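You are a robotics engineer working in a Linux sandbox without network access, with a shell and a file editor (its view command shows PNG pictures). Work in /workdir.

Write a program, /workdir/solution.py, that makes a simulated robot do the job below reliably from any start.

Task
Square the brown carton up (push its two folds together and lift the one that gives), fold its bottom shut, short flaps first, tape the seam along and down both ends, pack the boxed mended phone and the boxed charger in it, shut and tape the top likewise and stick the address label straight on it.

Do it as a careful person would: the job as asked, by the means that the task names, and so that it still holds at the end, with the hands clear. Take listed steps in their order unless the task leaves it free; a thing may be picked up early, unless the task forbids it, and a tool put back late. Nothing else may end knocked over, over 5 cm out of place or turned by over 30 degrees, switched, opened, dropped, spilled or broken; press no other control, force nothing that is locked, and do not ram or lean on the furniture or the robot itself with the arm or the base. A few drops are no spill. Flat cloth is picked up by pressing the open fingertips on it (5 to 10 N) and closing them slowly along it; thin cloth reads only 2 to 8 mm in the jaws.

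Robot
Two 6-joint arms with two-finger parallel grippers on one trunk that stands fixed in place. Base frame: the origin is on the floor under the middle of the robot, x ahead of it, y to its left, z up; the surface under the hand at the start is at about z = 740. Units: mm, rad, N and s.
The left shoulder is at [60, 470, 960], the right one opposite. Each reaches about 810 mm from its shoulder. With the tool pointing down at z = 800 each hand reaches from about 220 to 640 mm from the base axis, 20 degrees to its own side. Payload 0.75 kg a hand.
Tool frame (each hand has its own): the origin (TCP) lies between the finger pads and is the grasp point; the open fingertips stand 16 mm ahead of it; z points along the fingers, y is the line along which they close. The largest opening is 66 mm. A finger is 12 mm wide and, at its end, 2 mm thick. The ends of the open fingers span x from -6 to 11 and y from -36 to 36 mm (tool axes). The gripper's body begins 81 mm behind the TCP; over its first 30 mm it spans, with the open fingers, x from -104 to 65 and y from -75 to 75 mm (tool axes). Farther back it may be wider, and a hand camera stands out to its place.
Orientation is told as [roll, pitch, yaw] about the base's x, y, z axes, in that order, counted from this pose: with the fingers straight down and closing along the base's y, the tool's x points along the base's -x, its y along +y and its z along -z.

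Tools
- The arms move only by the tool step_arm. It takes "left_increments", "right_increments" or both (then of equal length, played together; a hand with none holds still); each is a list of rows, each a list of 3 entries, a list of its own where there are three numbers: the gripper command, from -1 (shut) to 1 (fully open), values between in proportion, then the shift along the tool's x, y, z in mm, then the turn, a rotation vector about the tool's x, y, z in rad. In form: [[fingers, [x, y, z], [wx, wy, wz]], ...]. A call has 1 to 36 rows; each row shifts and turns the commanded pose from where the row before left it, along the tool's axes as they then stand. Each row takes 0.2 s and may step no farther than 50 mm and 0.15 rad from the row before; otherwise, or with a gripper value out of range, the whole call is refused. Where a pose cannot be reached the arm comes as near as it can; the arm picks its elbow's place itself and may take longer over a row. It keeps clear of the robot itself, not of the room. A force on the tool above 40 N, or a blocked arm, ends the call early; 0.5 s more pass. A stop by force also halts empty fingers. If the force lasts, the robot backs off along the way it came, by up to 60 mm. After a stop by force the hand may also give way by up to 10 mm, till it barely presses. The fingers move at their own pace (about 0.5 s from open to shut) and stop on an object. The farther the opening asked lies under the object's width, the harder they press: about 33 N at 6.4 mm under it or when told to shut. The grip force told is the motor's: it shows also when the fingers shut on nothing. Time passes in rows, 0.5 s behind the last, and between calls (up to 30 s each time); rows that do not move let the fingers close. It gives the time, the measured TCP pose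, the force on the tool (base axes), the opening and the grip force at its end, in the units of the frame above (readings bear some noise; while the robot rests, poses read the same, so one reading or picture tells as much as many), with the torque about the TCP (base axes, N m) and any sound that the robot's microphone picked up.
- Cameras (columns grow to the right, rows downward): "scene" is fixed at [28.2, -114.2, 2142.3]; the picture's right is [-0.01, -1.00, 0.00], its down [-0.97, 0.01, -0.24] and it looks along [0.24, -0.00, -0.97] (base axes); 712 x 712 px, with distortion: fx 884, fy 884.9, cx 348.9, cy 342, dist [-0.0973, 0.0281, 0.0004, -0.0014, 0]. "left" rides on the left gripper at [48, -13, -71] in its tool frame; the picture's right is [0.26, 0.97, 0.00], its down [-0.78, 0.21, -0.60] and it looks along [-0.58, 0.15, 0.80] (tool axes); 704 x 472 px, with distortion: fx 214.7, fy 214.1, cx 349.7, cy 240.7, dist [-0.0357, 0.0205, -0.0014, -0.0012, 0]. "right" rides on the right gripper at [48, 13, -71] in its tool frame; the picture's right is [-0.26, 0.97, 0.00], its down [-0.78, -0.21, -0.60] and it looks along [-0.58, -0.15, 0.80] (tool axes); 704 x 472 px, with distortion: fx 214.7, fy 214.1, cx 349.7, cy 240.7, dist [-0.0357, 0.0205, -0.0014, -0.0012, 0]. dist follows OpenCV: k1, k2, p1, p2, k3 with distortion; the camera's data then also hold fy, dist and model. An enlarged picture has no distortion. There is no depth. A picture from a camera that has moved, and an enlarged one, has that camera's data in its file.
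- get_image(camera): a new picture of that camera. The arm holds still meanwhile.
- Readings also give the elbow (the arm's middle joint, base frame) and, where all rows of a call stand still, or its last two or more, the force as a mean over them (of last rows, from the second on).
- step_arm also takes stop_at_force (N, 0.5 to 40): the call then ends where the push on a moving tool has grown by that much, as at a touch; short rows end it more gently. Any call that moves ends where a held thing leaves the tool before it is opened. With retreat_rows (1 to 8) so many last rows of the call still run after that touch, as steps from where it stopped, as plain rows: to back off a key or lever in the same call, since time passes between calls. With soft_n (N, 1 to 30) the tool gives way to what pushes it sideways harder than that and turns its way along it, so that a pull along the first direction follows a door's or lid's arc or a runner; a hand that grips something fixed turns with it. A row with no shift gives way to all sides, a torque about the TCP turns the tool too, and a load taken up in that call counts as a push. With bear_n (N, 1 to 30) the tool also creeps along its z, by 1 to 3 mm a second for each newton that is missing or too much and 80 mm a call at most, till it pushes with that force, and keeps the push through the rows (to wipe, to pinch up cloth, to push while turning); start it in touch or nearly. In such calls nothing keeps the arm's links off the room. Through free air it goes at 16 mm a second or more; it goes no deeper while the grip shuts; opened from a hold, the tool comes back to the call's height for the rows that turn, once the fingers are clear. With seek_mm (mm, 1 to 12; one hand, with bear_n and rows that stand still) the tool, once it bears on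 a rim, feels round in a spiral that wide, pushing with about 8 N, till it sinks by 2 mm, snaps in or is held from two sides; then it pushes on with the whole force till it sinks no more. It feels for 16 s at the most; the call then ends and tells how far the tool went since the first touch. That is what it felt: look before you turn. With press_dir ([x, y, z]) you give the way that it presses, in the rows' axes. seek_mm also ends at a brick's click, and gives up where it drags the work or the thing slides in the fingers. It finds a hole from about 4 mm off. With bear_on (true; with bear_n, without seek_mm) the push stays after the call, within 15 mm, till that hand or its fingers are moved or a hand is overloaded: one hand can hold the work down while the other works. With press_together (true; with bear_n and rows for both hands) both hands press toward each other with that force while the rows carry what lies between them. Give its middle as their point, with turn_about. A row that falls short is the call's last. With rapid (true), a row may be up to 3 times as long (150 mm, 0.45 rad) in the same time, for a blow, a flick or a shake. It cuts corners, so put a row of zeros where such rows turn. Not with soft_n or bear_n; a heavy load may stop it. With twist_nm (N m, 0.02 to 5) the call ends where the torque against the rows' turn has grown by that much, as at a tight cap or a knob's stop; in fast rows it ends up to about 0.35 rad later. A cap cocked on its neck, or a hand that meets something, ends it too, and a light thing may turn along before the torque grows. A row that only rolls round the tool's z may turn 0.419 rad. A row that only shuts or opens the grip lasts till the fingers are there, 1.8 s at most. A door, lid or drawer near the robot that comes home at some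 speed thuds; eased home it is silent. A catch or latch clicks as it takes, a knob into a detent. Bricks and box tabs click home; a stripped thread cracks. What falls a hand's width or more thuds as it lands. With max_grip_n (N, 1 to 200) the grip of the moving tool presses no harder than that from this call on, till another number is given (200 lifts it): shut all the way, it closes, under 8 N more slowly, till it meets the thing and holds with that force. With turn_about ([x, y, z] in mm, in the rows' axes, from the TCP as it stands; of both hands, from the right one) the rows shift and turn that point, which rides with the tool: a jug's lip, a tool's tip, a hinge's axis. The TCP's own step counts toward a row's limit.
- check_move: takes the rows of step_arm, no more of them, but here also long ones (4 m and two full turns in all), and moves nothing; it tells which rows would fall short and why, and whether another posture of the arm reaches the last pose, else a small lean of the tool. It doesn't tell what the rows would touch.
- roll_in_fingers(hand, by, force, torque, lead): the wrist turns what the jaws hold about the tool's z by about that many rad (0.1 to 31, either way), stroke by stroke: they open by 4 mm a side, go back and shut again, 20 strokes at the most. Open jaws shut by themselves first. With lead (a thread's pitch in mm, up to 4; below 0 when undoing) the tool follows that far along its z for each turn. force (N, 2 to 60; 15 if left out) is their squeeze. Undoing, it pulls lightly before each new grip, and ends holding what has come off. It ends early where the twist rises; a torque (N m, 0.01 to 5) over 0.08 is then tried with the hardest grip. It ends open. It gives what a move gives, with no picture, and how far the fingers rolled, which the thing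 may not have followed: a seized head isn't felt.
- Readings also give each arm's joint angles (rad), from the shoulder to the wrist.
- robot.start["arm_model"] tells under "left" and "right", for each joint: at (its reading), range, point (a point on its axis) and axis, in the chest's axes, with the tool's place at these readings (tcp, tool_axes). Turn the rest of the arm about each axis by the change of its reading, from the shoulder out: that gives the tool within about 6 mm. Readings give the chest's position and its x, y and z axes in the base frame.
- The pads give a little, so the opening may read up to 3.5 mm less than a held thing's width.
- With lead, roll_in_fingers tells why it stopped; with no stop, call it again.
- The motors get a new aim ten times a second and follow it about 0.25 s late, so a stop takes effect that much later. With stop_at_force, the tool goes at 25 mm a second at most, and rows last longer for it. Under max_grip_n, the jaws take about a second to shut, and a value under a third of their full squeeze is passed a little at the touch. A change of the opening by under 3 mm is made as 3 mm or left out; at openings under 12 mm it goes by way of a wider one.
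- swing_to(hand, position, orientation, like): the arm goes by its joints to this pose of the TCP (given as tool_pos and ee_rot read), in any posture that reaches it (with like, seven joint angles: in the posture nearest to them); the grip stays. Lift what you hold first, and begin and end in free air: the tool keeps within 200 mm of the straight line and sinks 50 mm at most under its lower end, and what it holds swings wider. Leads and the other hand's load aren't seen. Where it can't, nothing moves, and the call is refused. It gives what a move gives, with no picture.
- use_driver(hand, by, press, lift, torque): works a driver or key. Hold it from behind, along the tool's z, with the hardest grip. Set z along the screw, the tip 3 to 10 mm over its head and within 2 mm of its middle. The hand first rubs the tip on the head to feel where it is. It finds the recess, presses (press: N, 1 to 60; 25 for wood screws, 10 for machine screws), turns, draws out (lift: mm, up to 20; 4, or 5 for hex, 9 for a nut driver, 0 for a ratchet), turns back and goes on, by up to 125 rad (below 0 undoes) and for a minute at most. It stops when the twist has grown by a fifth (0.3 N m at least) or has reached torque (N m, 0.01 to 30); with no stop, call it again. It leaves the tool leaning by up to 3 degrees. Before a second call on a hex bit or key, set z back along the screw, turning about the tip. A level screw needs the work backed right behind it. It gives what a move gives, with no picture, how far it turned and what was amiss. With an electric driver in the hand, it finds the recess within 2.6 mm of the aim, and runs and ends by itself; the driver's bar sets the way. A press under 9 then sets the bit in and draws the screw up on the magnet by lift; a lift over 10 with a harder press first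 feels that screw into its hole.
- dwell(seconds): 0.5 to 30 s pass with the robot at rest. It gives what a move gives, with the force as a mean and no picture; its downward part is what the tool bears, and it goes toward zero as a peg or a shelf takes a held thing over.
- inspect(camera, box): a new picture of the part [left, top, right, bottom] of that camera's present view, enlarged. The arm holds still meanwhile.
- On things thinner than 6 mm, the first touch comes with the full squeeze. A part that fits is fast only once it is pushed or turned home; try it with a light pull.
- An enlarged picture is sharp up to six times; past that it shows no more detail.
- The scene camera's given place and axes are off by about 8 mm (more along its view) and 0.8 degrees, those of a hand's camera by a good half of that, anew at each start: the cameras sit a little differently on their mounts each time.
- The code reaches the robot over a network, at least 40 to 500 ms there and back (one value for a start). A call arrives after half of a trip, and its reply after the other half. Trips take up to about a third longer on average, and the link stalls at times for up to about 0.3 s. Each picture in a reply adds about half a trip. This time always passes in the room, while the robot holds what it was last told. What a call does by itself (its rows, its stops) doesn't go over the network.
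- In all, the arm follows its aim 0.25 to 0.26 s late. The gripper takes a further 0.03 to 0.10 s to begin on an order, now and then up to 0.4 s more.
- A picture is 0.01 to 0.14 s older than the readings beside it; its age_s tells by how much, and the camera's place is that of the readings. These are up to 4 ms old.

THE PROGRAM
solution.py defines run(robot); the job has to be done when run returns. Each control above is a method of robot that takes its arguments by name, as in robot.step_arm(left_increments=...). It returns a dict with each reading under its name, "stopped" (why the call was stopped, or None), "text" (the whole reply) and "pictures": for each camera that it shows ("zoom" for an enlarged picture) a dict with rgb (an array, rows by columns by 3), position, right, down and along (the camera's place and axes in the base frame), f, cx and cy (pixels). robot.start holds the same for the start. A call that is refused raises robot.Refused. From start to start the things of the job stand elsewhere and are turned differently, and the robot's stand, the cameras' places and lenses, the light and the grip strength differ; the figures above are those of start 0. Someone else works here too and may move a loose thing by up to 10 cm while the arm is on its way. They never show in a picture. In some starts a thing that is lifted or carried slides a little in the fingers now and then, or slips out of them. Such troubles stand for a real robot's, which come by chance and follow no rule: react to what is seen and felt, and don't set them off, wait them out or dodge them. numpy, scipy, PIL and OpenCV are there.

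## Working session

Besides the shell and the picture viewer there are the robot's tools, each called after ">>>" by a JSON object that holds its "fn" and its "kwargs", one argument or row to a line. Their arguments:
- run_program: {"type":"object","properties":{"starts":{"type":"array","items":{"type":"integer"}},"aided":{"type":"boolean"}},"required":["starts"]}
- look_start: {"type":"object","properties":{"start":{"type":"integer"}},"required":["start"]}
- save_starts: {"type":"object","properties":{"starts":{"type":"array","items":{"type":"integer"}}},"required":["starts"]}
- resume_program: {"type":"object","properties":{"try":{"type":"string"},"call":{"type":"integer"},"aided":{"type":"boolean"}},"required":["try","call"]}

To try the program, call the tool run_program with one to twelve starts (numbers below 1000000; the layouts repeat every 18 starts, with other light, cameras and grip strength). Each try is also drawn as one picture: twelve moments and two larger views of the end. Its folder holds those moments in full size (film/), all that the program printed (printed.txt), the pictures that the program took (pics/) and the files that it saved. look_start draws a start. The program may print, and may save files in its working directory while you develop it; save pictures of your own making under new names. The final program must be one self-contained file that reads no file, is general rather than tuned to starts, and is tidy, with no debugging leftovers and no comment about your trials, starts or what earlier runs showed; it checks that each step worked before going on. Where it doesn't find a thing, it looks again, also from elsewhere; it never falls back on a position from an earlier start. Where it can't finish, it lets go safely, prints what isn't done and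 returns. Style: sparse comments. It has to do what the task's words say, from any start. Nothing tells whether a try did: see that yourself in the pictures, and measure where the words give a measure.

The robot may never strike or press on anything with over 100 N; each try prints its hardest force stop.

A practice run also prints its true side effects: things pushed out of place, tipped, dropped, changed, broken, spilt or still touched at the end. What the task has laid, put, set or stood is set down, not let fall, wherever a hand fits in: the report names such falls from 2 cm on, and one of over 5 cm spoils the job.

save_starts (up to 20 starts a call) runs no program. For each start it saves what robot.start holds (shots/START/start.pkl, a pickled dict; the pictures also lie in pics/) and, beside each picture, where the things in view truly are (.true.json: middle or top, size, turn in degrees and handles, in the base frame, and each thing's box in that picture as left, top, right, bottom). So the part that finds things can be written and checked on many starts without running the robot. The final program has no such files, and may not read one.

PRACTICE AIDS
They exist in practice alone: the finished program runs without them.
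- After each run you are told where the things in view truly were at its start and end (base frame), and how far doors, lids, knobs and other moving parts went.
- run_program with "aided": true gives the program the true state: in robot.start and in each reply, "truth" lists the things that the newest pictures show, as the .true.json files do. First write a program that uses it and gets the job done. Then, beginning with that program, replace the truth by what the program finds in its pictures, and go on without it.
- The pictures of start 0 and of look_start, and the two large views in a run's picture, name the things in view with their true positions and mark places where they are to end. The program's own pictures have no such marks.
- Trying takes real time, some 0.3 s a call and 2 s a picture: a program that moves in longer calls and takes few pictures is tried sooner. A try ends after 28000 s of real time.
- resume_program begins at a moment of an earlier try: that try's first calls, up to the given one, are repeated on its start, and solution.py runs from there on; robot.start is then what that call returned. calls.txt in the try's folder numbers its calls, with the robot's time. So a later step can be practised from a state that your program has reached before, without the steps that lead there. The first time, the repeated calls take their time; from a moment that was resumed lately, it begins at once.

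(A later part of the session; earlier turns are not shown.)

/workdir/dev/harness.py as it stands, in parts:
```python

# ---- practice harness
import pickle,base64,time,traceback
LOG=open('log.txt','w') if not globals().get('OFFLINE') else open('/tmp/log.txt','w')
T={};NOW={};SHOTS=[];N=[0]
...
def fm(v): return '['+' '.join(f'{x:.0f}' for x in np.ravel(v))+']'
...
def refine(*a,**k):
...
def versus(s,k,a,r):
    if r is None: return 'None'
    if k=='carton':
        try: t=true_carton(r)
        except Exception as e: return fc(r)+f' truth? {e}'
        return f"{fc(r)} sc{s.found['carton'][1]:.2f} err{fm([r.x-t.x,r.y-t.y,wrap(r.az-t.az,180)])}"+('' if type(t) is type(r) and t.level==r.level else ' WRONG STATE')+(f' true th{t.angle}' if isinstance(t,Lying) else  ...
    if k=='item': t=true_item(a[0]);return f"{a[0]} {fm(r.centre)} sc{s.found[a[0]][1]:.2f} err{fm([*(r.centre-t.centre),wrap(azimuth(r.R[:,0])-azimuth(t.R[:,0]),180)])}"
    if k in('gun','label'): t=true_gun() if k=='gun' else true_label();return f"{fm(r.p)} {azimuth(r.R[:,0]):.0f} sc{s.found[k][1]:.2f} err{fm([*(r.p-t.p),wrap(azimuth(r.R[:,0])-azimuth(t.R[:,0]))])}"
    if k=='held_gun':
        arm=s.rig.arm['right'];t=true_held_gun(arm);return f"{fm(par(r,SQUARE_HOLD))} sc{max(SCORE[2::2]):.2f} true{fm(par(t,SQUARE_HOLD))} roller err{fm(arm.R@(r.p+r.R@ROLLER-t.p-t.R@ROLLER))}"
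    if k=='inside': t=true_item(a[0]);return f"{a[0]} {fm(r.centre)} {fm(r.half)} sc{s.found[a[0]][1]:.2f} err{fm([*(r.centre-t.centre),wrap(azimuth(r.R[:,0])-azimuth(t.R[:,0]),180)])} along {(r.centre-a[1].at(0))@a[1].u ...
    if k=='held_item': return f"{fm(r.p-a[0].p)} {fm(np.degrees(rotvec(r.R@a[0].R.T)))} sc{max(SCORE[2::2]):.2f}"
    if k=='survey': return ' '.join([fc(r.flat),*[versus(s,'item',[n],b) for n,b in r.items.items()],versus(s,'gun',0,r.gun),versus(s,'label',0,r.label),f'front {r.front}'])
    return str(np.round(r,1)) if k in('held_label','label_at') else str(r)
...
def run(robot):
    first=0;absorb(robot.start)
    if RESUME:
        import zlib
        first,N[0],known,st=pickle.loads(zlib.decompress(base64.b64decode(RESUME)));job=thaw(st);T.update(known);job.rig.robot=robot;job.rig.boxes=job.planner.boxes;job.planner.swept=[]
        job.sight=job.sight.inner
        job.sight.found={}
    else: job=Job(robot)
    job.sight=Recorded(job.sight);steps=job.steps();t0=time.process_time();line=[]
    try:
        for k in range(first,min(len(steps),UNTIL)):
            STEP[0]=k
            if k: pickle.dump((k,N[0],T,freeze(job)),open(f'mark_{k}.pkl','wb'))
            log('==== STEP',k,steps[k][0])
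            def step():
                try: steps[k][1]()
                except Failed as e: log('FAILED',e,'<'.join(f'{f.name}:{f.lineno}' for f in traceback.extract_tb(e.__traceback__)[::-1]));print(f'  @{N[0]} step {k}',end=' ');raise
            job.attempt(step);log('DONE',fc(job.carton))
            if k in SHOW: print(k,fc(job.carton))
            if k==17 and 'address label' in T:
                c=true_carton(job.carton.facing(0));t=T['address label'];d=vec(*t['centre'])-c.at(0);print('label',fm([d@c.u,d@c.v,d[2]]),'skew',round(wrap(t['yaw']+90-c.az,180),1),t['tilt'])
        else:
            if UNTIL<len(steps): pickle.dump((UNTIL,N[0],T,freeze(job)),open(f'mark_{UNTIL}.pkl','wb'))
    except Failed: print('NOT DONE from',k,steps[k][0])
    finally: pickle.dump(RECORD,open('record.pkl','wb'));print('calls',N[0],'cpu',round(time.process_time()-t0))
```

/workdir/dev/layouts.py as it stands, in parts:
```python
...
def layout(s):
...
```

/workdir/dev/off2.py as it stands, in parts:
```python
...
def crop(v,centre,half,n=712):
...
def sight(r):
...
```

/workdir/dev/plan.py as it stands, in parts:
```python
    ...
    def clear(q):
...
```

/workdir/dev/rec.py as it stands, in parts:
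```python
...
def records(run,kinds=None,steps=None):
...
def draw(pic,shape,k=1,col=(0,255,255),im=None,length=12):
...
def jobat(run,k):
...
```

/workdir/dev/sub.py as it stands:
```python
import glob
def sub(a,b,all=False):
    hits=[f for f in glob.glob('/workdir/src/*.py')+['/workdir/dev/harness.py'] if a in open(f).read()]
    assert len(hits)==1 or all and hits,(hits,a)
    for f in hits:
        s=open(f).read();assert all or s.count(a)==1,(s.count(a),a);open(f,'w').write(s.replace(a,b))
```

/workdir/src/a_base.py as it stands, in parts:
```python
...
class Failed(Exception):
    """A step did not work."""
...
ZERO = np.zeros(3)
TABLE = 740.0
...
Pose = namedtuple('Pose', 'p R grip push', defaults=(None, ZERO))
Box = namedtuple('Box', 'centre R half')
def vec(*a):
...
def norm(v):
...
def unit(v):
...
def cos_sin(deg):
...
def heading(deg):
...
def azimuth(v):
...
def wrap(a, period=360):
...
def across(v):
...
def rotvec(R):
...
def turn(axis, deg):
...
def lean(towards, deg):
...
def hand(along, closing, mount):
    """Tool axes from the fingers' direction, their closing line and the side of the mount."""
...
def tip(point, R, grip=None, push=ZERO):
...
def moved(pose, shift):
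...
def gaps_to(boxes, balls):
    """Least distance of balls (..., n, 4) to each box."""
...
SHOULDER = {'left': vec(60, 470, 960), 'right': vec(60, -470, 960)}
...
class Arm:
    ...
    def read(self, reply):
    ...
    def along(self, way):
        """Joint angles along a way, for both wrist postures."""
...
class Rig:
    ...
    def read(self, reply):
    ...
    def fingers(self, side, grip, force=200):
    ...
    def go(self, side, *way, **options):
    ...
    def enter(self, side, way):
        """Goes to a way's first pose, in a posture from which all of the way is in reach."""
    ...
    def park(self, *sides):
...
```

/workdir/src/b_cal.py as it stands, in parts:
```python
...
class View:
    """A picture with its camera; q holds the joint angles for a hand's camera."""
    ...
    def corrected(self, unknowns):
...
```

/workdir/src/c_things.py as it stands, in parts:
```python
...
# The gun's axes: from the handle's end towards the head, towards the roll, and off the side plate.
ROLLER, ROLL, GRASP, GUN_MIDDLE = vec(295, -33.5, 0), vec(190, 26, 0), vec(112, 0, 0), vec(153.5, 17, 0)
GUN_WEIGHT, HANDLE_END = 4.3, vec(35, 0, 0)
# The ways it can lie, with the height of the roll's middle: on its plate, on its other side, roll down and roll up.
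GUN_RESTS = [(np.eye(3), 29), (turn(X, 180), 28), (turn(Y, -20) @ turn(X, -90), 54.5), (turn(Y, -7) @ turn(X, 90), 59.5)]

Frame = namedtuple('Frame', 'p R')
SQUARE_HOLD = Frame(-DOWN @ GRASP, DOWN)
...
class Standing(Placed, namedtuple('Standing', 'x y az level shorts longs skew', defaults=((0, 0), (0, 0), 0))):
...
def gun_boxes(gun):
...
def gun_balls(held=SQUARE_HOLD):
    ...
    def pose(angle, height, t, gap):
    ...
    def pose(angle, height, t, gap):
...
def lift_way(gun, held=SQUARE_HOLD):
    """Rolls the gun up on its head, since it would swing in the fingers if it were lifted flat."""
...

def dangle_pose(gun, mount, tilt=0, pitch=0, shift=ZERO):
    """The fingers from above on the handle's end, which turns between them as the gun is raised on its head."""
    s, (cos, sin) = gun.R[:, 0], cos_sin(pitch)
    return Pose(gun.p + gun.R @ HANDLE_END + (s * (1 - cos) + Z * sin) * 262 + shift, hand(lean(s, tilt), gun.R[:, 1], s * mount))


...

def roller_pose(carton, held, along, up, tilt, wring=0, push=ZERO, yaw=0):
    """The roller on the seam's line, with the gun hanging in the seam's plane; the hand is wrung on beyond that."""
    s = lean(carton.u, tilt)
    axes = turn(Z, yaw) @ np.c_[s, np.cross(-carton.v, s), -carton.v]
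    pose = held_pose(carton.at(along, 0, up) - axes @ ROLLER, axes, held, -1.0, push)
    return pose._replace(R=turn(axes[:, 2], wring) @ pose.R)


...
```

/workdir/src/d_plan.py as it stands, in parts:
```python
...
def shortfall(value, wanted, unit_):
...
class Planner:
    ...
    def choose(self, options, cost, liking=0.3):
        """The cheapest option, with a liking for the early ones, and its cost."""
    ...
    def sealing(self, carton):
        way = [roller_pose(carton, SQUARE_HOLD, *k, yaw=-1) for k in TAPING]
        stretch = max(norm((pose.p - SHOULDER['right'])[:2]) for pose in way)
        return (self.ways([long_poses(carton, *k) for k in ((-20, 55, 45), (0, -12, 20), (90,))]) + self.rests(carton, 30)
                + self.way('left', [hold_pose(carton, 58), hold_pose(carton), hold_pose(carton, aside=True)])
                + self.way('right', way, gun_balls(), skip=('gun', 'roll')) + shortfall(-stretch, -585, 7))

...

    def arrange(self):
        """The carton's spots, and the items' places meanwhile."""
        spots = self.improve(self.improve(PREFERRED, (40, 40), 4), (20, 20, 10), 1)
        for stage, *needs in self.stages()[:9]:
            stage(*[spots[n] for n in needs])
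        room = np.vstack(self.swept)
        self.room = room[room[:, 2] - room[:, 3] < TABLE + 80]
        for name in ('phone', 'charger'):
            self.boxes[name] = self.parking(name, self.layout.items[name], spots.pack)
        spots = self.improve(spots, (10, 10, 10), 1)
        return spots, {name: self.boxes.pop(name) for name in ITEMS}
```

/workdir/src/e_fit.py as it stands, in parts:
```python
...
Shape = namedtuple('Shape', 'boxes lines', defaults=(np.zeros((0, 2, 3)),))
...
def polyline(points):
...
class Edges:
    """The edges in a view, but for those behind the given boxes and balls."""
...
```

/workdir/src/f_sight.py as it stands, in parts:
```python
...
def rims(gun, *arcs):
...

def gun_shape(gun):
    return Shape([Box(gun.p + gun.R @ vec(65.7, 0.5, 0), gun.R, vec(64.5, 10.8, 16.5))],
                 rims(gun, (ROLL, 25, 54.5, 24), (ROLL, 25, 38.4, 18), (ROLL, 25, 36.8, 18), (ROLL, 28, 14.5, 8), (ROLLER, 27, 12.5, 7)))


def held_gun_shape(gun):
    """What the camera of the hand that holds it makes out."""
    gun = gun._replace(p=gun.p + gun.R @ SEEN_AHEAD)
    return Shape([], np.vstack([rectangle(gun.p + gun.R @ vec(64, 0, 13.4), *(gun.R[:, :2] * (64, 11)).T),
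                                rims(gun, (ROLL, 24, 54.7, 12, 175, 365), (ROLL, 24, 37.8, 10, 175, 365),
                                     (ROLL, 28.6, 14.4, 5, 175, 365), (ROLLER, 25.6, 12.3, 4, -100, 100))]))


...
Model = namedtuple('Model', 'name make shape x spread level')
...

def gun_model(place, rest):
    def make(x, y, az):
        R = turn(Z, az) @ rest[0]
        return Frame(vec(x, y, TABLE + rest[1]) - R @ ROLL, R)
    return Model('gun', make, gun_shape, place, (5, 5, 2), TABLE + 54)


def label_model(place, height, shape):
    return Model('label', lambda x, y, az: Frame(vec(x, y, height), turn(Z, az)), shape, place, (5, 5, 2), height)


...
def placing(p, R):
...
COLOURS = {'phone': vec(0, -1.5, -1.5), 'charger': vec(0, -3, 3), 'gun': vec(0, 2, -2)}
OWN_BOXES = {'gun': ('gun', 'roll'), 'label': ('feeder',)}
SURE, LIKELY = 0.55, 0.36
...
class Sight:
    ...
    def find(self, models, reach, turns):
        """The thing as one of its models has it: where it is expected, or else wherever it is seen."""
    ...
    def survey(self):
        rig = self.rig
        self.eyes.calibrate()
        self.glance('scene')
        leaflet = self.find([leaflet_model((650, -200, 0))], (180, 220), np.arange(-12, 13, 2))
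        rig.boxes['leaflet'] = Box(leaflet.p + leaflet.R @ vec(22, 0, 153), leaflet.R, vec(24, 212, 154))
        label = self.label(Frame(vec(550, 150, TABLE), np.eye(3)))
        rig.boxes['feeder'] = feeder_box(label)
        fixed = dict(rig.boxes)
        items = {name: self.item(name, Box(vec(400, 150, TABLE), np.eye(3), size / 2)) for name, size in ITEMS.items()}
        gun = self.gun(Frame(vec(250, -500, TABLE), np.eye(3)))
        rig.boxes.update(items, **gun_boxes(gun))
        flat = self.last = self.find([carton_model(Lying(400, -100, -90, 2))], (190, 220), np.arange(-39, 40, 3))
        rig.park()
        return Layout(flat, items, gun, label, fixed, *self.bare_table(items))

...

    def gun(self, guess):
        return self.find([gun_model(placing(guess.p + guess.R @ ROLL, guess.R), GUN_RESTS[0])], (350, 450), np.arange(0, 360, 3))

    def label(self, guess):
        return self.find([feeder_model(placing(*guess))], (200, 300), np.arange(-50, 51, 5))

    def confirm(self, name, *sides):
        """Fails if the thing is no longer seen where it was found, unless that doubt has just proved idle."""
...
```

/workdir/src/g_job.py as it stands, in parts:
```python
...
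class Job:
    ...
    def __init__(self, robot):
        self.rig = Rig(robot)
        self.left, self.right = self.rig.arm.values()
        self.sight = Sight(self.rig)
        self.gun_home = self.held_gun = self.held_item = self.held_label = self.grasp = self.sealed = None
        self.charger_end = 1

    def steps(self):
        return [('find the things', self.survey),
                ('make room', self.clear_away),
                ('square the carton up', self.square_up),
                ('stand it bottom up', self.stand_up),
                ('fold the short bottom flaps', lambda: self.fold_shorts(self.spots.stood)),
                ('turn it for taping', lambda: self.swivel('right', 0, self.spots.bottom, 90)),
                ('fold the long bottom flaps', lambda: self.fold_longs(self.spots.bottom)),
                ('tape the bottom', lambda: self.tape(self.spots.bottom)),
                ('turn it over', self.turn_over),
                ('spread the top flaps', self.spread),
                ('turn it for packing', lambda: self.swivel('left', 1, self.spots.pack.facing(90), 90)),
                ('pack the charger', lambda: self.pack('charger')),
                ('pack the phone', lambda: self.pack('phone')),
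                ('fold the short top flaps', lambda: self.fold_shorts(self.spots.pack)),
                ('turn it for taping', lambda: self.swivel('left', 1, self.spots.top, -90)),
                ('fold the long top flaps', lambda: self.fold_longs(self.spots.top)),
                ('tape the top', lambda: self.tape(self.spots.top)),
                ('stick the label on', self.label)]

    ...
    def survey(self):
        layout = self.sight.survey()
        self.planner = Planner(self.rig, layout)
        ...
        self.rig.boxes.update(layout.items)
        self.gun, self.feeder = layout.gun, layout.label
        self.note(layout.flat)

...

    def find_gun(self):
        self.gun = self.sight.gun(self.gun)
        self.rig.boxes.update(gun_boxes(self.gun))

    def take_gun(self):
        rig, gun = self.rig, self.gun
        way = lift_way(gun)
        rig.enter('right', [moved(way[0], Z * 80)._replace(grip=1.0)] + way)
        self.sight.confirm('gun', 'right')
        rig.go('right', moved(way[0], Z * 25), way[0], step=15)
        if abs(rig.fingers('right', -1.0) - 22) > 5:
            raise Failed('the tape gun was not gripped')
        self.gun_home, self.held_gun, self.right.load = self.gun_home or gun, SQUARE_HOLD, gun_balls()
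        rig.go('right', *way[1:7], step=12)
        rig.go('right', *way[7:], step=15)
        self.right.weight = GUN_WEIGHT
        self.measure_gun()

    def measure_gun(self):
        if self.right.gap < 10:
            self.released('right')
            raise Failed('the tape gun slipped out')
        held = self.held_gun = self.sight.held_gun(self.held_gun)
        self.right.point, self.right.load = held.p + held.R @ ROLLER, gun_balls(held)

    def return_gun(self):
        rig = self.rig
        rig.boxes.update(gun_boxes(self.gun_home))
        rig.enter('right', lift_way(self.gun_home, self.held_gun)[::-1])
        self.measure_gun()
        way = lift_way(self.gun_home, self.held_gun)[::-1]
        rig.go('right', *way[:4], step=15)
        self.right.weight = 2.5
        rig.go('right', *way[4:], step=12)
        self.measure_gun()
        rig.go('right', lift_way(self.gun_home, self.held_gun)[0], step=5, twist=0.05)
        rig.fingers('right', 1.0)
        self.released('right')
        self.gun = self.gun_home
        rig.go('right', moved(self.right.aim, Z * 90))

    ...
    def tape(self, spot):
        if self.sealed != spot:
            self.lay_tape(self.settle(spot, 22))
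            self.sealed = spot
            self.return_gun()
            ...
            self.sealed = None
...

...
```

```bash
cd /workdir && sed -n 1,62p runs/085_start4/log.txt | cut -c1-210; ls runs/085_start4/pics | grep png | head -14 | tr '\n' ' '
```

```text
211 ==== STEP 7 tape the bottom
212 SEE gun [300 -509 769] 10 sc0.65 err[5 5 0 0] 0.1s
213 GUN A {'name': 'red tape gun', 'centre': [444.0, -471.0, 769.0], 'size': [307.0, 125.0, 58.0], 'yaw': 10.0, 'tilt': 0, 'foot_top_z': [740.0, 798.0], 'handles': [[355.0, -504.0, 769.0]]}
214 step 1 t477 r[228 -565 1139] e[-2 1 -0] F[-1 1 2] Ty0.02 g56.4  
215 step 9 t480 r[334 -505 848] e[-1 -2 -1] F[1 -2 2] Ty0.09 g56.4  
217 step 6 t482 r[333 -503 769] e[-2 -0 -0] F[2 -1 2] Ty0.11 g56.4  
218 step 1 t484 r[331 -503 767] e[-3 0 -2] F[-1 -0 1] Ty-0.28 g21.9  
218 gap 21.9
219 step 10 t487 r[334 -504 919] e[-1 -0 0] F[-0 0 -6] Ty-0.03 g21.9  
220 step 4 t488 r[336 -504 983] e[2 -1 4] F[1 0 -6] Ty-0.02 g21.9  
221 step 4 t490 r[336 -504 1042] e[1 -0 3] F[1 0 -7] Ty-0.11 g21.9  
222 step 2 t491 r[335 -504 1072] e[0 -1 3] F[1 1 -6] Ty-0.09 g21.9  
223 GUN hang {'name': 'red tape gun', 'centre': [334.0, -489.0, 935.0], 'size': [307.0, 125.0, 58.0], 'yaw': -17.0, 'tilt': 90, 'foot_top_z': [782.0, 1089.0], 'handles': [[337.0, -506.0, 1029.0]]} [ 334.8596593
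224 step 3 t492 r[329 -476 1164] e[2 0 0] F[-5 -0 -8] Ty-0.10 g21.9  
225 step 4 t494 r[394 -510 1214] e[2 -1 1] F[-5 1 -9] Ty0.27 g21.9  
226 step 4 t495 r[441 -548 1289] e[2 -1 0] F[-5 1 -10] Ty0.33 g21.9  
227 step 4 t497 r[457 -585 1384] e[1 -2 -0] F[-4 1 -10] Ty0.37 g23.2  
228 step 3 t498 r[450 -605 1462] e[2 -2 -1] F[-4 0 -12] Ty0.22 g25.1  
229 step 4 t500 r[488 -596 1420] e[1 2 -1] F[-5 1 -11] Ty0.02 g25.1  
230 step 4 t502 r[523 -586 1378] e[3 3 1] F[-1 0 -3] Ty0.22 g21.9  
231 step 4 t503 r[550 -575 1333] e[1 1 2] F[-7 1 -13] Ty-0.09 g21.9  
232 step 4 t505 r[573 -558 1286] e[3 1 1] F[3 -1 0] Ty0.34 g22.7  
233 step 4 t507 r[588 -540 1237] e[3 1 -1] F[-6 -1 -9] Ty0.18 g23.8  
234 step 4 t508 r[597 -521 1191] e[1 -0 -2] F[-10 -0 -13] Ty0.29 g24.0  
235 step 4 t510 r[600 -499 1148] e[1 1 -1] F[-9 0 -10] Ty0.15 g23.2  
236 step 4 t511 r[598 -477 1106] e[0 2 0] F[-0 -0 -2] Ty0.23 g22.7  
237 step 4 t513 r[591 -457 1065] e[-0 1 -0] F[-8 -1 -7] Ty-0.09 g22.4  
239 step 4 t515 r[606 -455 1052] e[1 0 1] F[13 -0 -0] Ty0.21 g21.9  
240 step 4 t516 r[569 -462 1040] e[1 0 10] F[8 0 2] Ty0.04 g21.9  
241 step 1 t517 r[560 -464 1039] e[2 -0 14] F[8 -0 4] Ty0.03 g21.9  
242 GUN touch {'name': 'red tape gun', 'centre': [581.0, -480.0, 893.0], 'size': [307.0, 125.0, 58.0], 'yaw': 13.0, 'tilt': 100, 'foot_top_z': [736.0, 1050.0], 'handles': [[562.0, -467.0, 985.0]]} [ 560.0419091
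243 step 32 t524 r[335 -504 774] e[1 -0 5] F[-3 1 25] Ty0.15 g21.9  
244 step 1 t527 r[335 -504 773] e[1 -0 4] F[-1 0 -0] Ty-0.11 g55.9  
245 step 3 t528 r[336 -506 849] e[1 -3 -0] F[1 1 -4] Ty-0.05 g55.9  
246 step 22 t533 r[230 -566 1140] e[-0 -0 1] F[0 -0 -3] Ty-0.16 g55.9  
248 GUN B {'name': 'red tape gun', 'centre': [472.0, -497.0, 767.0], 'size': [307.0, 125.0, 58.0], 'yaw': 10.0, 'tilt': 176, 'foot_top_z': [728.0, 807.0], 'handles': [[377.0, -497.0, 761.0]]}
249 step 9 t536 r[334 -505 850] e[-1 -2 1] F[1 -0 3] Ty0.05 g55.9  
251 step 6 t539 r[333 -503 768] e[-2 -0 -1] F[1 -1 2] Ty0.12 g55.9  
252 step 1 t541 r[332 -503 766] e[-3 1 -3] F[0 0 1] Ty-0.15 g22.4  
252 gap 22.4
253 step 10 t544 r[334 -504 918] e[-1 -0 -1] F[0 1 -6] Ty0.01 g21.9  
254 step 4 t545 r[336 -503 983] e[1 -0 4] F[1 -0 -6] Ty0.04 g21.9  
255 step 4 t546 r[334 -504 1041] e[-1 -0 2] F[1 0 -7] Ty0.02 g21.9  
256 step 2 t547 r[334 -503 1071] e[-1 0 2] F[-0 0 -7] Ty-0.05 g21.9  
257 GUN hang {'name': 'red tape gun', 'centre': [342.0, -522.0, 914.0], 'size': [307.0, 125.0, 58.0], 'yaw': 9.0, 'tilt': 96, 'foot_top_z': [758.0, 1070.0], 'handles': [[331.0, -507.0, 1007.0]]} [ 334.0497617  
258 step 3 t549 r[328 -478 1163] e[1 -2 -0] F[-4 -1 -9] Ty-0.05 g21.9  
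259 step 4 t550 r[395 -511 1212] e[3 -2 -1] F[-4 0 -9] Ty0.27 g21.9  
260 step 4 t552 r[443 -550 1295] e[55 -44 86] F[0 0 0] Ty0.12 g0.0 thud stopped in row 4 (right hand): the held thing left the tool; the commanded pose is now the measured one
260 FAILED stopped in row 4 (right hand): the held thing left the tool; the commanded pose is now the measured one check:332<play:360<play:2284<glide:404<travel:474<enter:485<hang:2415<tape:2423<<lambda>:1695<s
262 step 12 t556 r[444 -552 1373] e[1 -1 -2] F[-4 1 -7] Ty-0.08 g0.0  
263 step 12 t559 r[230 -564 1141] e[1 2 2] F[1 -0 3] Ty0.12 g0.0  
268 step 1 t562 r[229 -565 1139] e[-1 1 -1] F[-1 -1 -1] Ty-0.11 g65.9  
269 step 10 t565 r[447 -454 1008] e[1 -1 0] F[-5 -0 -1] Ty0.19 g65.9  
273 step 10 t570 r[230 -565 1142] e[0 1 2] F[3 0 3] Ty-0.05 g65.9  
275 step 1 t572 l[215 582 1137] e[-1 -1 -3] F[-0 0 0] Ty-0.01 g65.6  
276 step 14 t575 l[377 263 1009] e[1 -2 0] F[-4 3 -0] Ty0.15 g65.6  
280 step 5 t578 l[343 96 995] e[-0 -0 2] F[-3 4 -0] Ty0.05 g65.6  
284 step 21 t584 l[216 581 1141] e[-0 -1 1] F[3 2 3] Ty-0.16 g65.6  
286 step 14 t589 r[372 -251 1008] e[-1 -2 1] F[-4 -3 -1] Ty0.05 g65.9  
290 step 7 t592 r[377 -477 1051] e[0 3 2] F[5 0 2] Ty-0.13 g65.9  
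291 step 2 t593 r[376 -480 1010] e[-1 -0 1] F[0 -0 2] Ty0.10 g65.9  
294 SEE gun None 3.7s
248_zoom.png 249_zoom.png 250_zoom.png 261_scene.png 281_scene.png 287_zoom.png 297_scene.png 305_zoom.png 306_scene.png 307_zoom.png 311_right.png 312_zoom.png 318_left.png 319_zoom.png 
```

```bash
cd /workdir && R=runs/085_start4/pics; python3 mont.py 3 0.6 $R/250_zoom.png $R/287_zoom.png $R/307_zoom.png
```

```text
(no output)
```

View /workdir/pics/m.png

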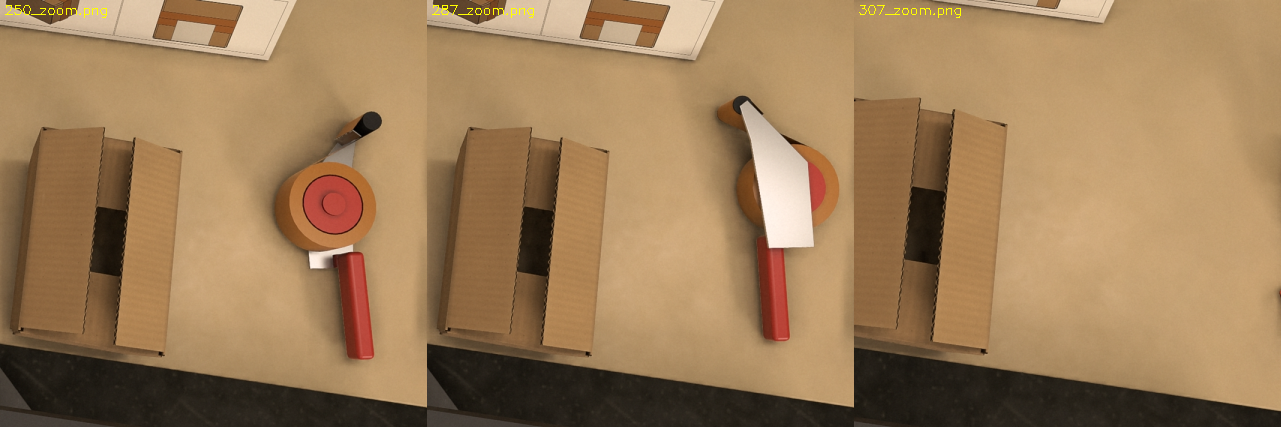

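```bash
cd /workdir; sed -n 1,62p src/b_cal.py; sed -n '/^class Eyes/,$p' src/b_cal.py; cat runs/085_start4/pics/287_zoom.json | head -c 600
```

```text
# ------------------------------------------------------------- calibration

VIEWS = {'left': [[-.6, .52, .73, -.05, 1.94, .54], [-.23, .25, 1.87, -1.16, 1.13, 1.99],
                  [.4, -.04, 2.39, -.9, 1.2, 1.75], [.05, .24, 1.79, -.88, 1.35, -.54],
                  [-.53, .14, 2.01, -1.44, .83, -1.12], [-.61, -.03, 1.85, -.93, .36, .96],
                  [-1.38, -.25, 2.2, 1.13, .75, -1.13], [-1.3, -.07, 2.11, .88, 1.01, -2.26]],
         'right': [[1.59, -.3, 2.25, -1.17, 1.43, 1.36], [1.32, -.03, 2.39, -1.59, .45, 1.5],
                   [.73, .36, 1.11, -.44, 1.96, 2.03], [.42, .47, 1.03, .87, 1.6, .73],
                   [.02, .27, 1.85, .93, 1.29, -1.7], [-.54, .08, 2.33, 1.12, 1.63, .23],
                   [.6, .07, 2.16, 1.46, .52, .83], [-.37, -.72, 2.38, 1.05, 1.07, .39]]}
# Planes on which pictures are laid flat for matching: corner, step to the right, step down, size.
SHEETS = [(vec(780, 650, 785), vec(0, -1.1, 0), vec(-1.1, 0, 0), (1300, 600)),
          (vec(790, 150, 1060), vec(0, -1.1, 0), vec(-0.45, 0, -1), (720, 340))]
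# Unknowns: camera shift, camera turn and, for an arm, joint offsets and shift of its base.
UNKNOWNS = {'left': slice(0, 15), 'right': slice(15, 30), 'scene': slice(30, 36)}
SPREAD = np.r_[np.tile([3, 3, 7] + [.006] * 3 + [.02, .01, .01, .05, .03, .03, 4, 4, 1.5], 2), [8] * 3, [.012] * 3]


class View:
    """A picture with its camera; q holds the joint angles for a hand's camera."""

    def __init__(self, picture, camera, q=None):
        self.rgb, self.camera, self.q = picture['rgb'], camera, q
        u, _, vt = np.linalg.svd(np.c_[picture['right'], picture['down'], picture['along']])
        self.told = self.c, self.R = vec(*picture['position']), u @ vt
        self.f = vec(picture['f'], picture.get('fy', picture['f']))
        self.middle = vec(picture['cx'], picture['cy']) - 0.5
        self.dist = vec(*picture.get('dist', [0] * 5))
        self.size = vec(*self.rgb.shape[1::-1])

    def corrected(self, unknowns):
        (c, R), x = self.told, unknowns[UNKNOWNS[self.camera]]
        if self.q is None:
            return c + x[:3], R @ from_rotvec(x[3:6])
        (p0, R0), (p1, R1) = forward(self.camera, self.q), forward(self.camera, self.q + x[6:12])
        return p1 + x[12:] + R1 @ (R0.T @ (c - p0) + x[:3]), R1 @ R0.T @ R @ from_rotvec(x[3:6])

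    def project(self, points):
        d = (points - self.c) @ self.R
        x, y = np.moveaxis(np.clip(d[..., :2] / np.maximum(d[..., 2:], 1e-3), -3, 3), -1, 0)
        k1, k2, p1, p2, k3 = self.dist
        r = x * x + y * y
        return np.stack([x * k + 2 * p1 * x * y + p2 * (r + 2 * x * x),
                         y * k + p1 * (r + 2 * y * y) + 2 * p2 * x * y], -1) * self.f + self.middle

    def inside(self, pixels, border=0):
        return ((pixels > border) & (pixels < self.size - 1 - border)).all(-1)

    def reduced(self, k):
        view = copy(self)
        view.rgb = cv2.resize(self.rgb, None, fx=1 / k, fy=1 / k, interpolation=cv2.INTER_AREA)
        view.f, view.middle, view.size = self.f / k, (self.middle + 0.5) / k - 0.5, self.size / k
        return view

    def sheet(self, corner, right, down, size):
        """The picture laid onto a plane, and where that plane is in view."""
        i, j = np.meshgrid(np.arange(size[0]), np.arange(size[1]))
        pixels = self.project(corner + i[..., None] * right + j[..., None] * down).astype(np.float32)
        return cv2.remap(self.rgb, pixels, None, cv2.INTER_CUBIC, borderMode=cv2.BORDER_REPLICATE), self.inside(pixels)
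class Eyes:
    """Takes pictures, with the cameras' places put right."""

    def __init__(self, rig):
        self.rig = rig
        self.errors = np.zeros(len(SPREAD))
        self.whole = View(rig.robot.start['pictures']['scene'], 'scene')

    def view(self, picture, camera):
        view = View(picture, camera, self.rig.arm[camera].q if camera in SIDES else None)
        view.c, view.R = view.corrected(self.errors)
        return view

    def picture(self, camera):
        return self.view(self.rig.call('get_image', camera=camera)['pictures'][camera], camera)

    def zoom(self, centre, half, whole=None):
        """An enlarged part of the scene camera's view, or of the given one."""
        whole = whole if whole and whole.camera in SIDES else self.whole
        reach = min(half * whole.f[0] / norm(centre - whole.c), whole.size.min() / 2 - 1)
        middle = np.clip(whole.project(centre), reach, whole.size - reach)
        box = [int(k) for k in np.r_[middle - reach, middle + reach]]
        return self.view(self.rig.call('inspect', camera=whole.camera, box=box)['pictures']['zoom'], whole.camera)

    def calibrate(self):
        rig = self.rig
        rig.glide(PARK)
        views = [self.zoom(vec(480, 80, 780), 330), self.zoom(vec(520, -340, 780), 330)]
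        for goals in zip(*VIEWS.values()):
            rig.glide({side: vec(*q) for side, q in zip(SIDES, goals)})
            views += [self.picture(side) for side in SIDES]
        rig.glide(PARK)
        self.errors, support = calibrate(views)
        if support < 300:
            raise Failed('the cameras could not be calibrated')
        for side, arm in rig.arm.items():
            arm.offsets, arm.shift = np.split(self.errors[UNKNOWNS[side]][6:], [6])
            rig.swing(side, PARK[side])
        for view in views + [self.whole]:
            view.c, view.R = view.corrected(self.errors)
        return views
{"position": [250.4, -27.7, 1789.8], "right": [0.1563, -0.9877, 0.0], "down": [-0.9751, -0.1543, -0.1593], "along": [0.1573, 0.0249, -0.9872], "f": 1354.1, "cx": -53.0, "cy": 341.3, "age_s": 0.117}
```

```bash
cd /workdir/dev && cat > gv.py <<'E'
exec(open('off2.py').read())
import json
def load(run,name,mark):
    job=jobat(*mark);j=json.load(open(f'/workdir/runs/{run}/pics/{name}.json'));j['rgb']=cv2.imread(f'/workdir/runs/{run}/pics/{name}.png')[...,::-1].copy()
    v=View(j,'scene');v.c,v.R=v.corrected(job.sight.eyes.errors);return v,job
def unproj(v,px,p,n):
    d=v.R@np.r_[(vec(*px)-v.middle)/v.f,1];return v.c+d*((p-v.c)@n)/(d@n)
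E
cat > t1.py <<'E'
exec(open('gv.py').read())
v,job=load('085_start4','287_zoom',('084_start4',7))
def mk(x,y,az,pitch,h):
    R=turn(Z,az)@turn(Y,pitch)@turn(X,180);return Frame(vec(x,y,TABLE+h)-R@ROLL,R)
def sh(*x):
    g=mk(*x);return Shape([Box(g.p+g.R@vec(65.7,.5,0),g.R,vec(64.5,10.8,16.5))],rims(g,(ROLL,-25,54.5,10,20,170),(ROLLER,-27,12.5,7)))
f=refine([Edges(v)],sh,(515,-497,10,-4,29),(8,8,3,1,1));print(f);g=mk(*f.x)
for px in [(747-427,101),(741-427,106),(761-427,173),(767-427,247),(814-427,246),(808-427,162)]:
    print((g.R.T@(unproj(v,vec(*px)/.6,g.p-g.R[:,2]*28,g.R[:,2])-g.p)).round())
a=draw(Edges(v),sh(*f.x))[130:600,430:712]
v,job=load('075_start3',sorted(glob.glob('/workdir/runs/075_start3/pics/*_scene.png'))[-1][-13:-4],('075_start3',7))
v=crop(v,vec(690,-400,790),200,470);ims=[a]
def mk(x,y,az,pitch,h):
    R=turn(Z,az)@turn(Y,pitch)@turn(X,-90);return Frame(vec(x,y,TABLE+h)-R@ROLL,R)
def sh(*x):
    g=mk(*x);return Shape([Box(g.p+g.R@vec(65.7,.5,0),g.R,vec(64.5,10.8,16.5))],rims(g,(ROLL,-25,54.5,10,180,360),(ROLL,25,54.5,10,180,360),(ROLLER,-27,12.5,7),(ROLLER,27,12.5,7)))
print(records('075_start3',kinds=['gun'])[-1]['truth'].get('red tape gun'))
f=max([refine([Edges(v)],sh,(x,y,az,-20,54.5),(8,8,3,3,1)) for x in (620,640,660,680,700) for y in (-350,-370,-390,-410) for az in (150,160,170)],key=lambda f:f.score);print(f)
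ims+=[draw(Edges(v),sh(*f.x))]
cv2.imwrite('/workdir/pics/m.png',np.hstack(ims)[...,::-1])
E
python3 t1.py
```

```text
Fit(x=array([ 512.8, -492.6,    9.9,   -4.3,   29. ]), score=np.float64(0.5065008503843038), count=61)
[299. -29. -28.]
[292. -37. -28.]
[208. -17. -28.]
[116. -15. -28.]
[116.  43. -28.]
[220.  43. -28.]
None
Fit(x=array([ 704.2, -339. ,  156.2,  -23.4,   54.4]), score=np.float64(0.3579151505363971), count=88)
```

View /workdir/pics/m.png

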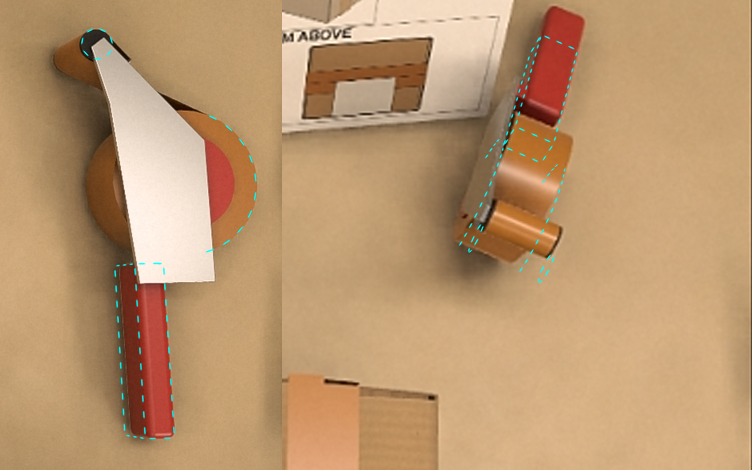

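```bash
cd /workdir/dev && python3 - <<'E'
from sub import sub
s=open('../src/c_things.py').read()
a=s.index("def dangle_pose(");b=s.index("def roller_pose(carton")
s=s[:a]+'''def dangle_pose(gun, along, mount, tilt=0, pitch=0, shift=ZERO):
    """The fingers from above on the handle, which turns between them as the gun is raised on its head."""
    s, (cos, sin) = unit(gun.R[:, 0] * (1, 1, 0)), cos_sin(pitch)
    return Pose(gun.p + gun.R[:, 0] * along + (s * (1 - cos) + Z * sin) * 262 + shift, hand(lean(s, tilt), across(s), s * mount))


def homing_way(gun, home, mount, tilt, detour):
    """The hand stays upright: it lifts the handle until the gun hangs, turns it, and lays it on its plate at home."""
    inwards = (SHOULDER['right'] - dangle_pose(gun, 55, mount).p) * (1, 1, 0)
    inwards *= max(0, 1 - 460 / norm(inwards))
    up = [dangle_pose(gun, 55, mount, tilt * (1 - t), 0, (Z * 300 + inwards * t) * t) for t in np.linspace(0, 1, 4)]
    down = [dangle_pose(home, 37, mount * np.sign(gun.R[2, 2]), tilt, pitch, home.R[:, 0] * pitch / 4 + Z * rise) for pitch, tilt, rise
            in ((90, 0, 35), (90, 14, 25), (78, 14, 0), (60, 6, 0), (45, 0, 0), (30, 0, 0), (15, 0, 0), (0, 0, 0))]
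    angle = wrap(azimuth(down[0].R[:, 1]) - azimuth(up[-1].R[:, 1]))
    angle -= 360 * detour * np.sign(angle)
    return up + [Pose(up[-1].p * (1 - t) + down[0].p * t, turn(Z, angle * t) @ up[-1].R) for t in np.arange(1, 6) / 6] + down


def nudging_way(gun, shifts, tilt, mount):
    """A shut fingertip at these places off the middle of the roll, coming from and leaving upwards."""
    middle = gun.p + gun.R @ ROLL
    out = heading(azimuth(middle - SHOULDER['right']))
    return [tip(middle + shift, hand(lean(out, tilt), out, across(out) * mount), -1.0)
            for shift in [shifts[0] + Z * 70, *shifts, shifts[-1] + Z * 70]]


'''+s[b:]
open('../src/c_things.py','w').write(s)
sub("""GUN_WEIGHT, HANDLE_END = 4.3, vec(35, 0, 0)
# The ways it can lie, with the height of the roll's middle: on its plate, on its other side, roll down and roll up.
GUN_RESTS = [(np.eye(3), 29), (turn(X, 180), 28), (turn(Y, -20) @ turn(X, -90), 54.5), (turn(Y, -7) @ turn(X, 90), 59.5)]
""","""PLATE = np.c_[[(299, -29), (292, -37), (208, -17), (116, -15), (116, 43), (220, 43), (299, -29)], [-28] * 7]
GUN_WEIGHT, GUN_BOXES = 4.3, ('gun', 'roll')
# How it can lie (on its plate, overturned, on edge roll down or up), the height of its roll and a red spot on it.
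GUN_RESTS = [(np.eye(3), 29, ROLL), (turn(Y, -4) @ turn(X, 180), 29, X * 65),
             (turn(Y, -20) @ turn(X, -90), 54.5, X * 65), (turn(Y, -7) @ turn(X, 90), 59.5, X * 65)]
""")
sub("GRASP, GUN_MIDDLE = vec(295, -33.5, 0), vec(190, 26, 0), vec(112, 0, 0), vec(153.5, 17, 0)","GRASP = vec(295, -33.5, 0), vec(190, 26, 0), vec(112, 0, 0)")
sub("# ---- practice harness\n","# ---- practice harness\nGUN_MIDDLE=vec(153.5,17,0)\n")
sub("skip=('gun', 'roll')","skip=GUN_BOXES");sub("{'gun': ('gun', 'roll'),","{'gun': GUN_BOXES,")
s=open('../src/f_sight.py').read()
a=s.index("def gun_shape(");b=s.index("def held_gun_shape")
s=s[:a]+'''def drum_lines(gun, centre, radius, count):
    """The outline of a drum that lies on its round side, as seen from above."""
    n = gun.R[:, 2]
    rim = gun.p + gun.R @ centre + radius * np.array([lean(across(n), a) for a in np.linspace(90, 270, count)])
    return polyline(np.vstack([rim + n * 25, rim[::-1] - n * 25, rim[:1] + n * 25]))


def gun_shape(gun):
    if gun.R[2, 2] > 0.5:
        lines = [rims(gun, (ROLL, 25, 54.5, 24), (ROLL, 25, 38.4, 18), (ROLL, 25, 36.8, 18), (ROLL, 28, 14.5, 8), (ROLLER, 27, 12.5, 7))]
    elif gun.R[2, 2] < -0.5:
        lines = [polyline(gun.p + PLATE @ gun.R.T), rims(gun, (ROLL, -25, 54.5, 10, 20, 160))]
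    else:
        lines = [drum_lines(gun, ROLL, 54.5, 8), drum_lines(gun, ROLLER, 12.5, 3)]
    return Shape([Box(gun.p + gun.R @ vec(65.7, 0.5, 0), gun.R, vec(64.5, 10.8, 16.5))], np.vstack(lines))


'''+s[b:]
a=s.index("def gun_model(");b=s.index("def label_model")
s=s[:a]+'''def gun_model(guess, Q, height, spot):
    level = TABLE + height + Q[2] @ (spot - ROLL)

    def make(x, y, az):
        return Frame(vec(x, y, level) - turn(Z, az) @ Q @ spot, turn(Z, az) @ Q)
    return Model('gun', make, gun_shape, placing(guess.p + guess.R @ spot, guess.R), (5, 5, 2), level + 20)


'''+s[b:]
a=s.index("    def gun(self, guess)");b=s.index("    def label(self, guess)")
s=s[:a]+'''    def gun(self, guess, rests=GUN_RESTS):
        return self.find([gun_model(guess, *rest) for rest in rests], (500, 500), np.arange(0, 360, 3))

'''+s[b:]
s=s.replace("self.gun(Frame(vec(250, -500, TABLE), np.eye(3)))","self.gun(Frame(vec(250, -500, TABLE), np.eye(3)), GUN_RESTS[:1])")
open('../src/f_sight.py','w').write(s)
sub("""    def arrange(self):""","""    def gun_way(self, way, hull, load=None):
        strain = max(self.arm['right'].strain(q).max() for q in self.arm['right'].along(way))
        return self.way('right', way, load, GUN_BOXES, [hull], 10) + shortfall(-strain, -12, 0.3)

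    def gun_room(self, balls, hull):
        return shortfall(gaps_to([hull] + [box for name, box in self.boxes.items() if name not in GUN_BOXES], balls), 0, 8).sum()

    def liftable(self, gun, hull):
        costs = [self.gun_way(lift_way(place), hull, gun_balls()) for place in (gun, self.layout.gun)]
        return gun.R[2, 2] > 0.5 and costs[0] < costs[1] + 3

    def homing(self, gun, hull):
        def cost(way):
            hanging = np.array([(*pose.p - Z * down, radius) for pose in way[3:10] for down, radius in ((150, 75), (240, 40))])
            return self.gun_way(way, hull) + self.gun_room(hanging, hull) / 3
        return self.choose([homing_way(gun, self.layout.gun, mount, tilt, detour)
                            for tilt, detour, mount in product((0, 20, -20), (0, 1), (1, -1))], cost, 0.1)

    def nudging(self, gun, shifts, hull):
        return self.choose([nudging_way(gun, shifts, *k) for k in product((15, 25, 38), (1, -1))], lambda way: self.gun_way(way, hull))

    def tipping(self, gun, hull):
        \"\"\"A fingertip's way that tips the gun off its edge, onto its plate if there is room for that.\"\"\"
        def way(side):
            return self.nudging(gun, [side * 58 + Z * 28, Z * 25 - side * 18], hull)

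        def cost(side):
            return way(side)[1] + self.gun_room(gun_balls(gun) * (1, 1, 0, 1) + (*Z * (TABLE + 29) - side * 75, 0), hull)
        return way(self.choose([gun.R[:, 2], -gun.R[:, 2]], cost)[0])[0]

    def dragging(self, gun, hull):
        \"\"\"A fingertip's way that drags the gun to where its handle can be taken.\"\"\"
        def way(shift):
            return self.nudging(gun, [Z * 34, Z * 28, Z * 28 + shift], hull)

        def cost(shift):
            swept = np.vstack([gun_balls(gun._replace(p=gun.p + shift * t)) for t in (0.33, 0.67, 1)])
            return way(shift)[1] + self.gun_room(swept, hull) + self.homing(gun._replace(p=gun.p + shift), hull)[1]
        return way(self.choose([heading(az) * far for far in (80, 160, 240, 320) for az in range(0, 360, 30)], cost, 0.03)[0])[0]

    def arrange(self):""")
s=open('../src/g_job.py').read()
a=s.index("    def find_gun(self)");b=s.index("    def take_gun(")
s=s[:a]+'''    def find_gun(self):
        self.rig.park()
        self.gun = self.sight.gun(self.gun)
        self.rig.boxes.update(gun_boxes(self.gun))
        return self.gun

    def at_home(self, gun, _):
        return norm(gun.p + gun.R @ ROLL - self.gun_home.p - self.gun_home.R @ ROLL) < 35 and norm(rotvec(gun.R.T @ self.gun_home.R)) < 0.25

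    def restore_gun(self, good):
        """Brings the gun towards its place, however it has come to lie, until it lies well enough."""
        rig, planner = self.rig, self.planner
        for _ in range(5):
            gun = self.find_gun()
            if good(gun, rig.hull):
                return
            if abs(gun.R[2, 2]) < 0.5:
                self.nudge_gun(planner.tipping(gun, rig.hull), 0)
                continue
            way, cost = planner.homing(gun, rig.hull)
            if cost < 5 + planner.homing(self.gun_home, rig.hull)[1]:
                self.hang_gun(way)
            else:
                self.nudge_gun(planner.dragging(gun, rig.hull), 10)
        raise Failed('the tape gun could not be brought to its place')

    def nudge_gun(self, way, force):
        self.rig.enter('right', way)
        self.sight.confirm('gun', 'right')
        self.rig.go('right', way[1], *[pose._replace(push=-Z * force) for pose in way[2:-1]], *way[-2:], step=10)

    def hang_gun(self, way):
        rig = self.rig
        rig.enter('right', [moved(way[0], Z * 80)._replace(grip=0.7)] + way)
        self.sight.confirm('gun', 'right')
        rig.go('right', way[0], step=15)
        if abs(rig.fingers('right', -1.0, 18) - 22) > 5:
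            raise Failed('the tape gun was not gripped')
        rig.go('right', *way[1:], step=12)
        rig.fingers('right', 0.7)
        self.gun = self.gun_home
        rig.go('right', moved(self.right.aim, Z * 80))

'''+s[b:]
s=s.replace("self.gun_home, self.held_gun, self.right.load = self.gun_home or gun, SQUARE_HOLD, gun_balls()","self.held_gun, self.right.load = SQUARE_HOLD, gun_balls()")
s=s.replace("        rig, gun = self.rig, self.gun\n        way = lift_way(gun)\n","        rig, way = self.rig, lift_way(self.gun)\n")
s=s.replace("self.gun_home = self.held_gun = self.held_item","self.held_gun = self.held_item")
s=s.replace("self.gun, self.feeder = layout.gun, layout.label","self.gun, self.gun_home, self.feeder = layout.gun, layout.gun, layout.label")
s=s.replace("        rig = self.rig\n        self.find_gun()\n        rig.enter('left', [hold_pose","        rig = self.rig\n        rig.enter('left', [hold_pose")
s=s.replace("        if self.sealed != spot:\n","        if self.sealed != spot:\n            self.restore_gun(self.planner.liftable)\n")
s=s.replace("""                ('turn it over', self.turn_over),""","""                ('put the tape gun back', lambda: self.restore_gun(self.at_home)),
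                ('turn it over', self.turn_over),""")
s=s.replace("""('stick the label on', self.label)]""","""('stick the label on', self.label),
                ('put the tape gun back', lambda: self.restore_gun(self.at_home))]""")
open('../src/g_job.py','w').write(s)
sub("if k==17 and","if k==18 and")
sub("    if k in('gun','label'):","""    if k=='gun': t=T['red tape gun'];return f"{fm(r.p+r.R@GUN_MIDDLE)} {azimuth(r.R[:,0]):.0f} n{r.R[2,2]:.0f} t{r.R[2,1]:.0f} sc{s.found[k][1]:.2f} true{fm(t['centre'])} {t['yaw']:.0f} tilt{t['tilt']}"
    if k in('gun','label'):""")
sub("job.sight.found={}\n","job.sight.found={};job.gun_home=job.planner.layout.gun;job.__dict__.setdefault('charger_end',1)\n")
E
cat > t1.py <<'E'
exec(open('gv.py').read())
import time
ims=[]
for run,name,mark in (('085_start4','287_zoom',('084_start4',7)),('085_start4','250_zoom',('084_start4',7)),('075_start3',sorted(glob.glob('/workdir/runs/075_start3/pics/*_scene.png'))[-1][-13:-4],('075_start3',7)),('077_start0',sorted(glob.glob('/workdir/runs/077_start0/pics/*_scene.png'))[-1][-13:-4],('077_start0',7))):
    v,job=load(run,name,mark);s=sight(dict(arm=job.rig.arm,views=[v]));s.rig.boxes=job.rig.boxes;s.rig.hull=job.rig.hull;t0=time.time();SC.clear()
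    g=s.gun(job.gun._replace(p=job.gun.p+Y*40));print(run,fm(g.p+g.R@ROLL),g.R[2].round(1),azimuth(g.R[:,0]).round(),s.found['gun'][1],[round(f.score,2) for m,p,f in SC[-3:]],round(time.time()-t0))
    ims.append(draw(Edges(crop(v,g.p+g.R@GUN_MIDDLE,200,330)),gun_shape(g)))
    P=job.planner;P.boxes.update(gun_boxes(g));h=job.rig.hull;t0=time.time();home=P.layout.gun
    print('  liftable',P.liftable(g,h),'home cost',P.homing(home,h)[1])
    if abs(g.R[2,2])>.5: w,c=P.homing(g,h);print('  homing',c)
    else:
        w=P.tipping(g,h);print('  tip',[fm(p.p) for p in w],w[0].R[:,2].round(2),P.gun_way(w,h))
        g=gun_model(g,*GUN_RESTS[1]);g=g.make(g.x[0]-25,g.x[1]-70,g.x[2]);print('  homing',P.homing(g,h)[1]);w=P.dragging(g,h);print('  drag',[fm(p.p) for p in w],P.gun_way(w,h),P.homing(g._replace(p=g.p+w[3].p-w[2].p),h)[1])
    print('  ',round(time.time()-t0,1),'s')
cv2.imwrite('/workdir/pics/m.png',np.hstack(ims)[...,::-1])
E
python3 t1.py
```

```text
085_start4 [513 -493 769] [ 0.1  0.  -1. ] 10.0 0.5299099192474347 [np.float64(0.53), np.float64(0.52), np.float64(0.53)] 5
  liftable False home cost 27.011425525684732
  homing 27.011425525684732
   0.0 s
085_start4 [483 -451 769] [0. 0. 1.] 10.0 0.6277994405030105 [np.float64(0.63), np.float64(0.45), np.float64(0.44)] 3
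  liftable True home cost 27.011425525684732
  homing 27.011425525684732
   0.0 s
075_start3 [730 -349 794] [ 0.3 -0.9  0. ] 158.0 0.41081233307615417 [np.float64(0.41), np.float64(0.27), np.float64(0.22)] 2
  liftable False home cost 26.968105842836575
  tip ['[742 -297 905]', '[742 -297 835]', '[713 -367 832]', '[713 -367 902]'] [ 0.6  0.1 -0.8] 0.8875307471242533
  homing 26.968105842836575
  drag ['[706 -396 886]', '[706 -396 816]', '[706 -396 810]', '[706 -316 810]', '[706 -316 880]'] 0.0 26.968105842836575
   1.2 s
077_start0 [489 -383 769] [0. 0. 1.] -46.0 0.5407362599331172 [np.float64(0.54), np.float64(0.47), np.float64(0.46)] 9
  liftable False home cost 0.4397239093445095
  homing 0.4397239093445095
   0.0 s
```

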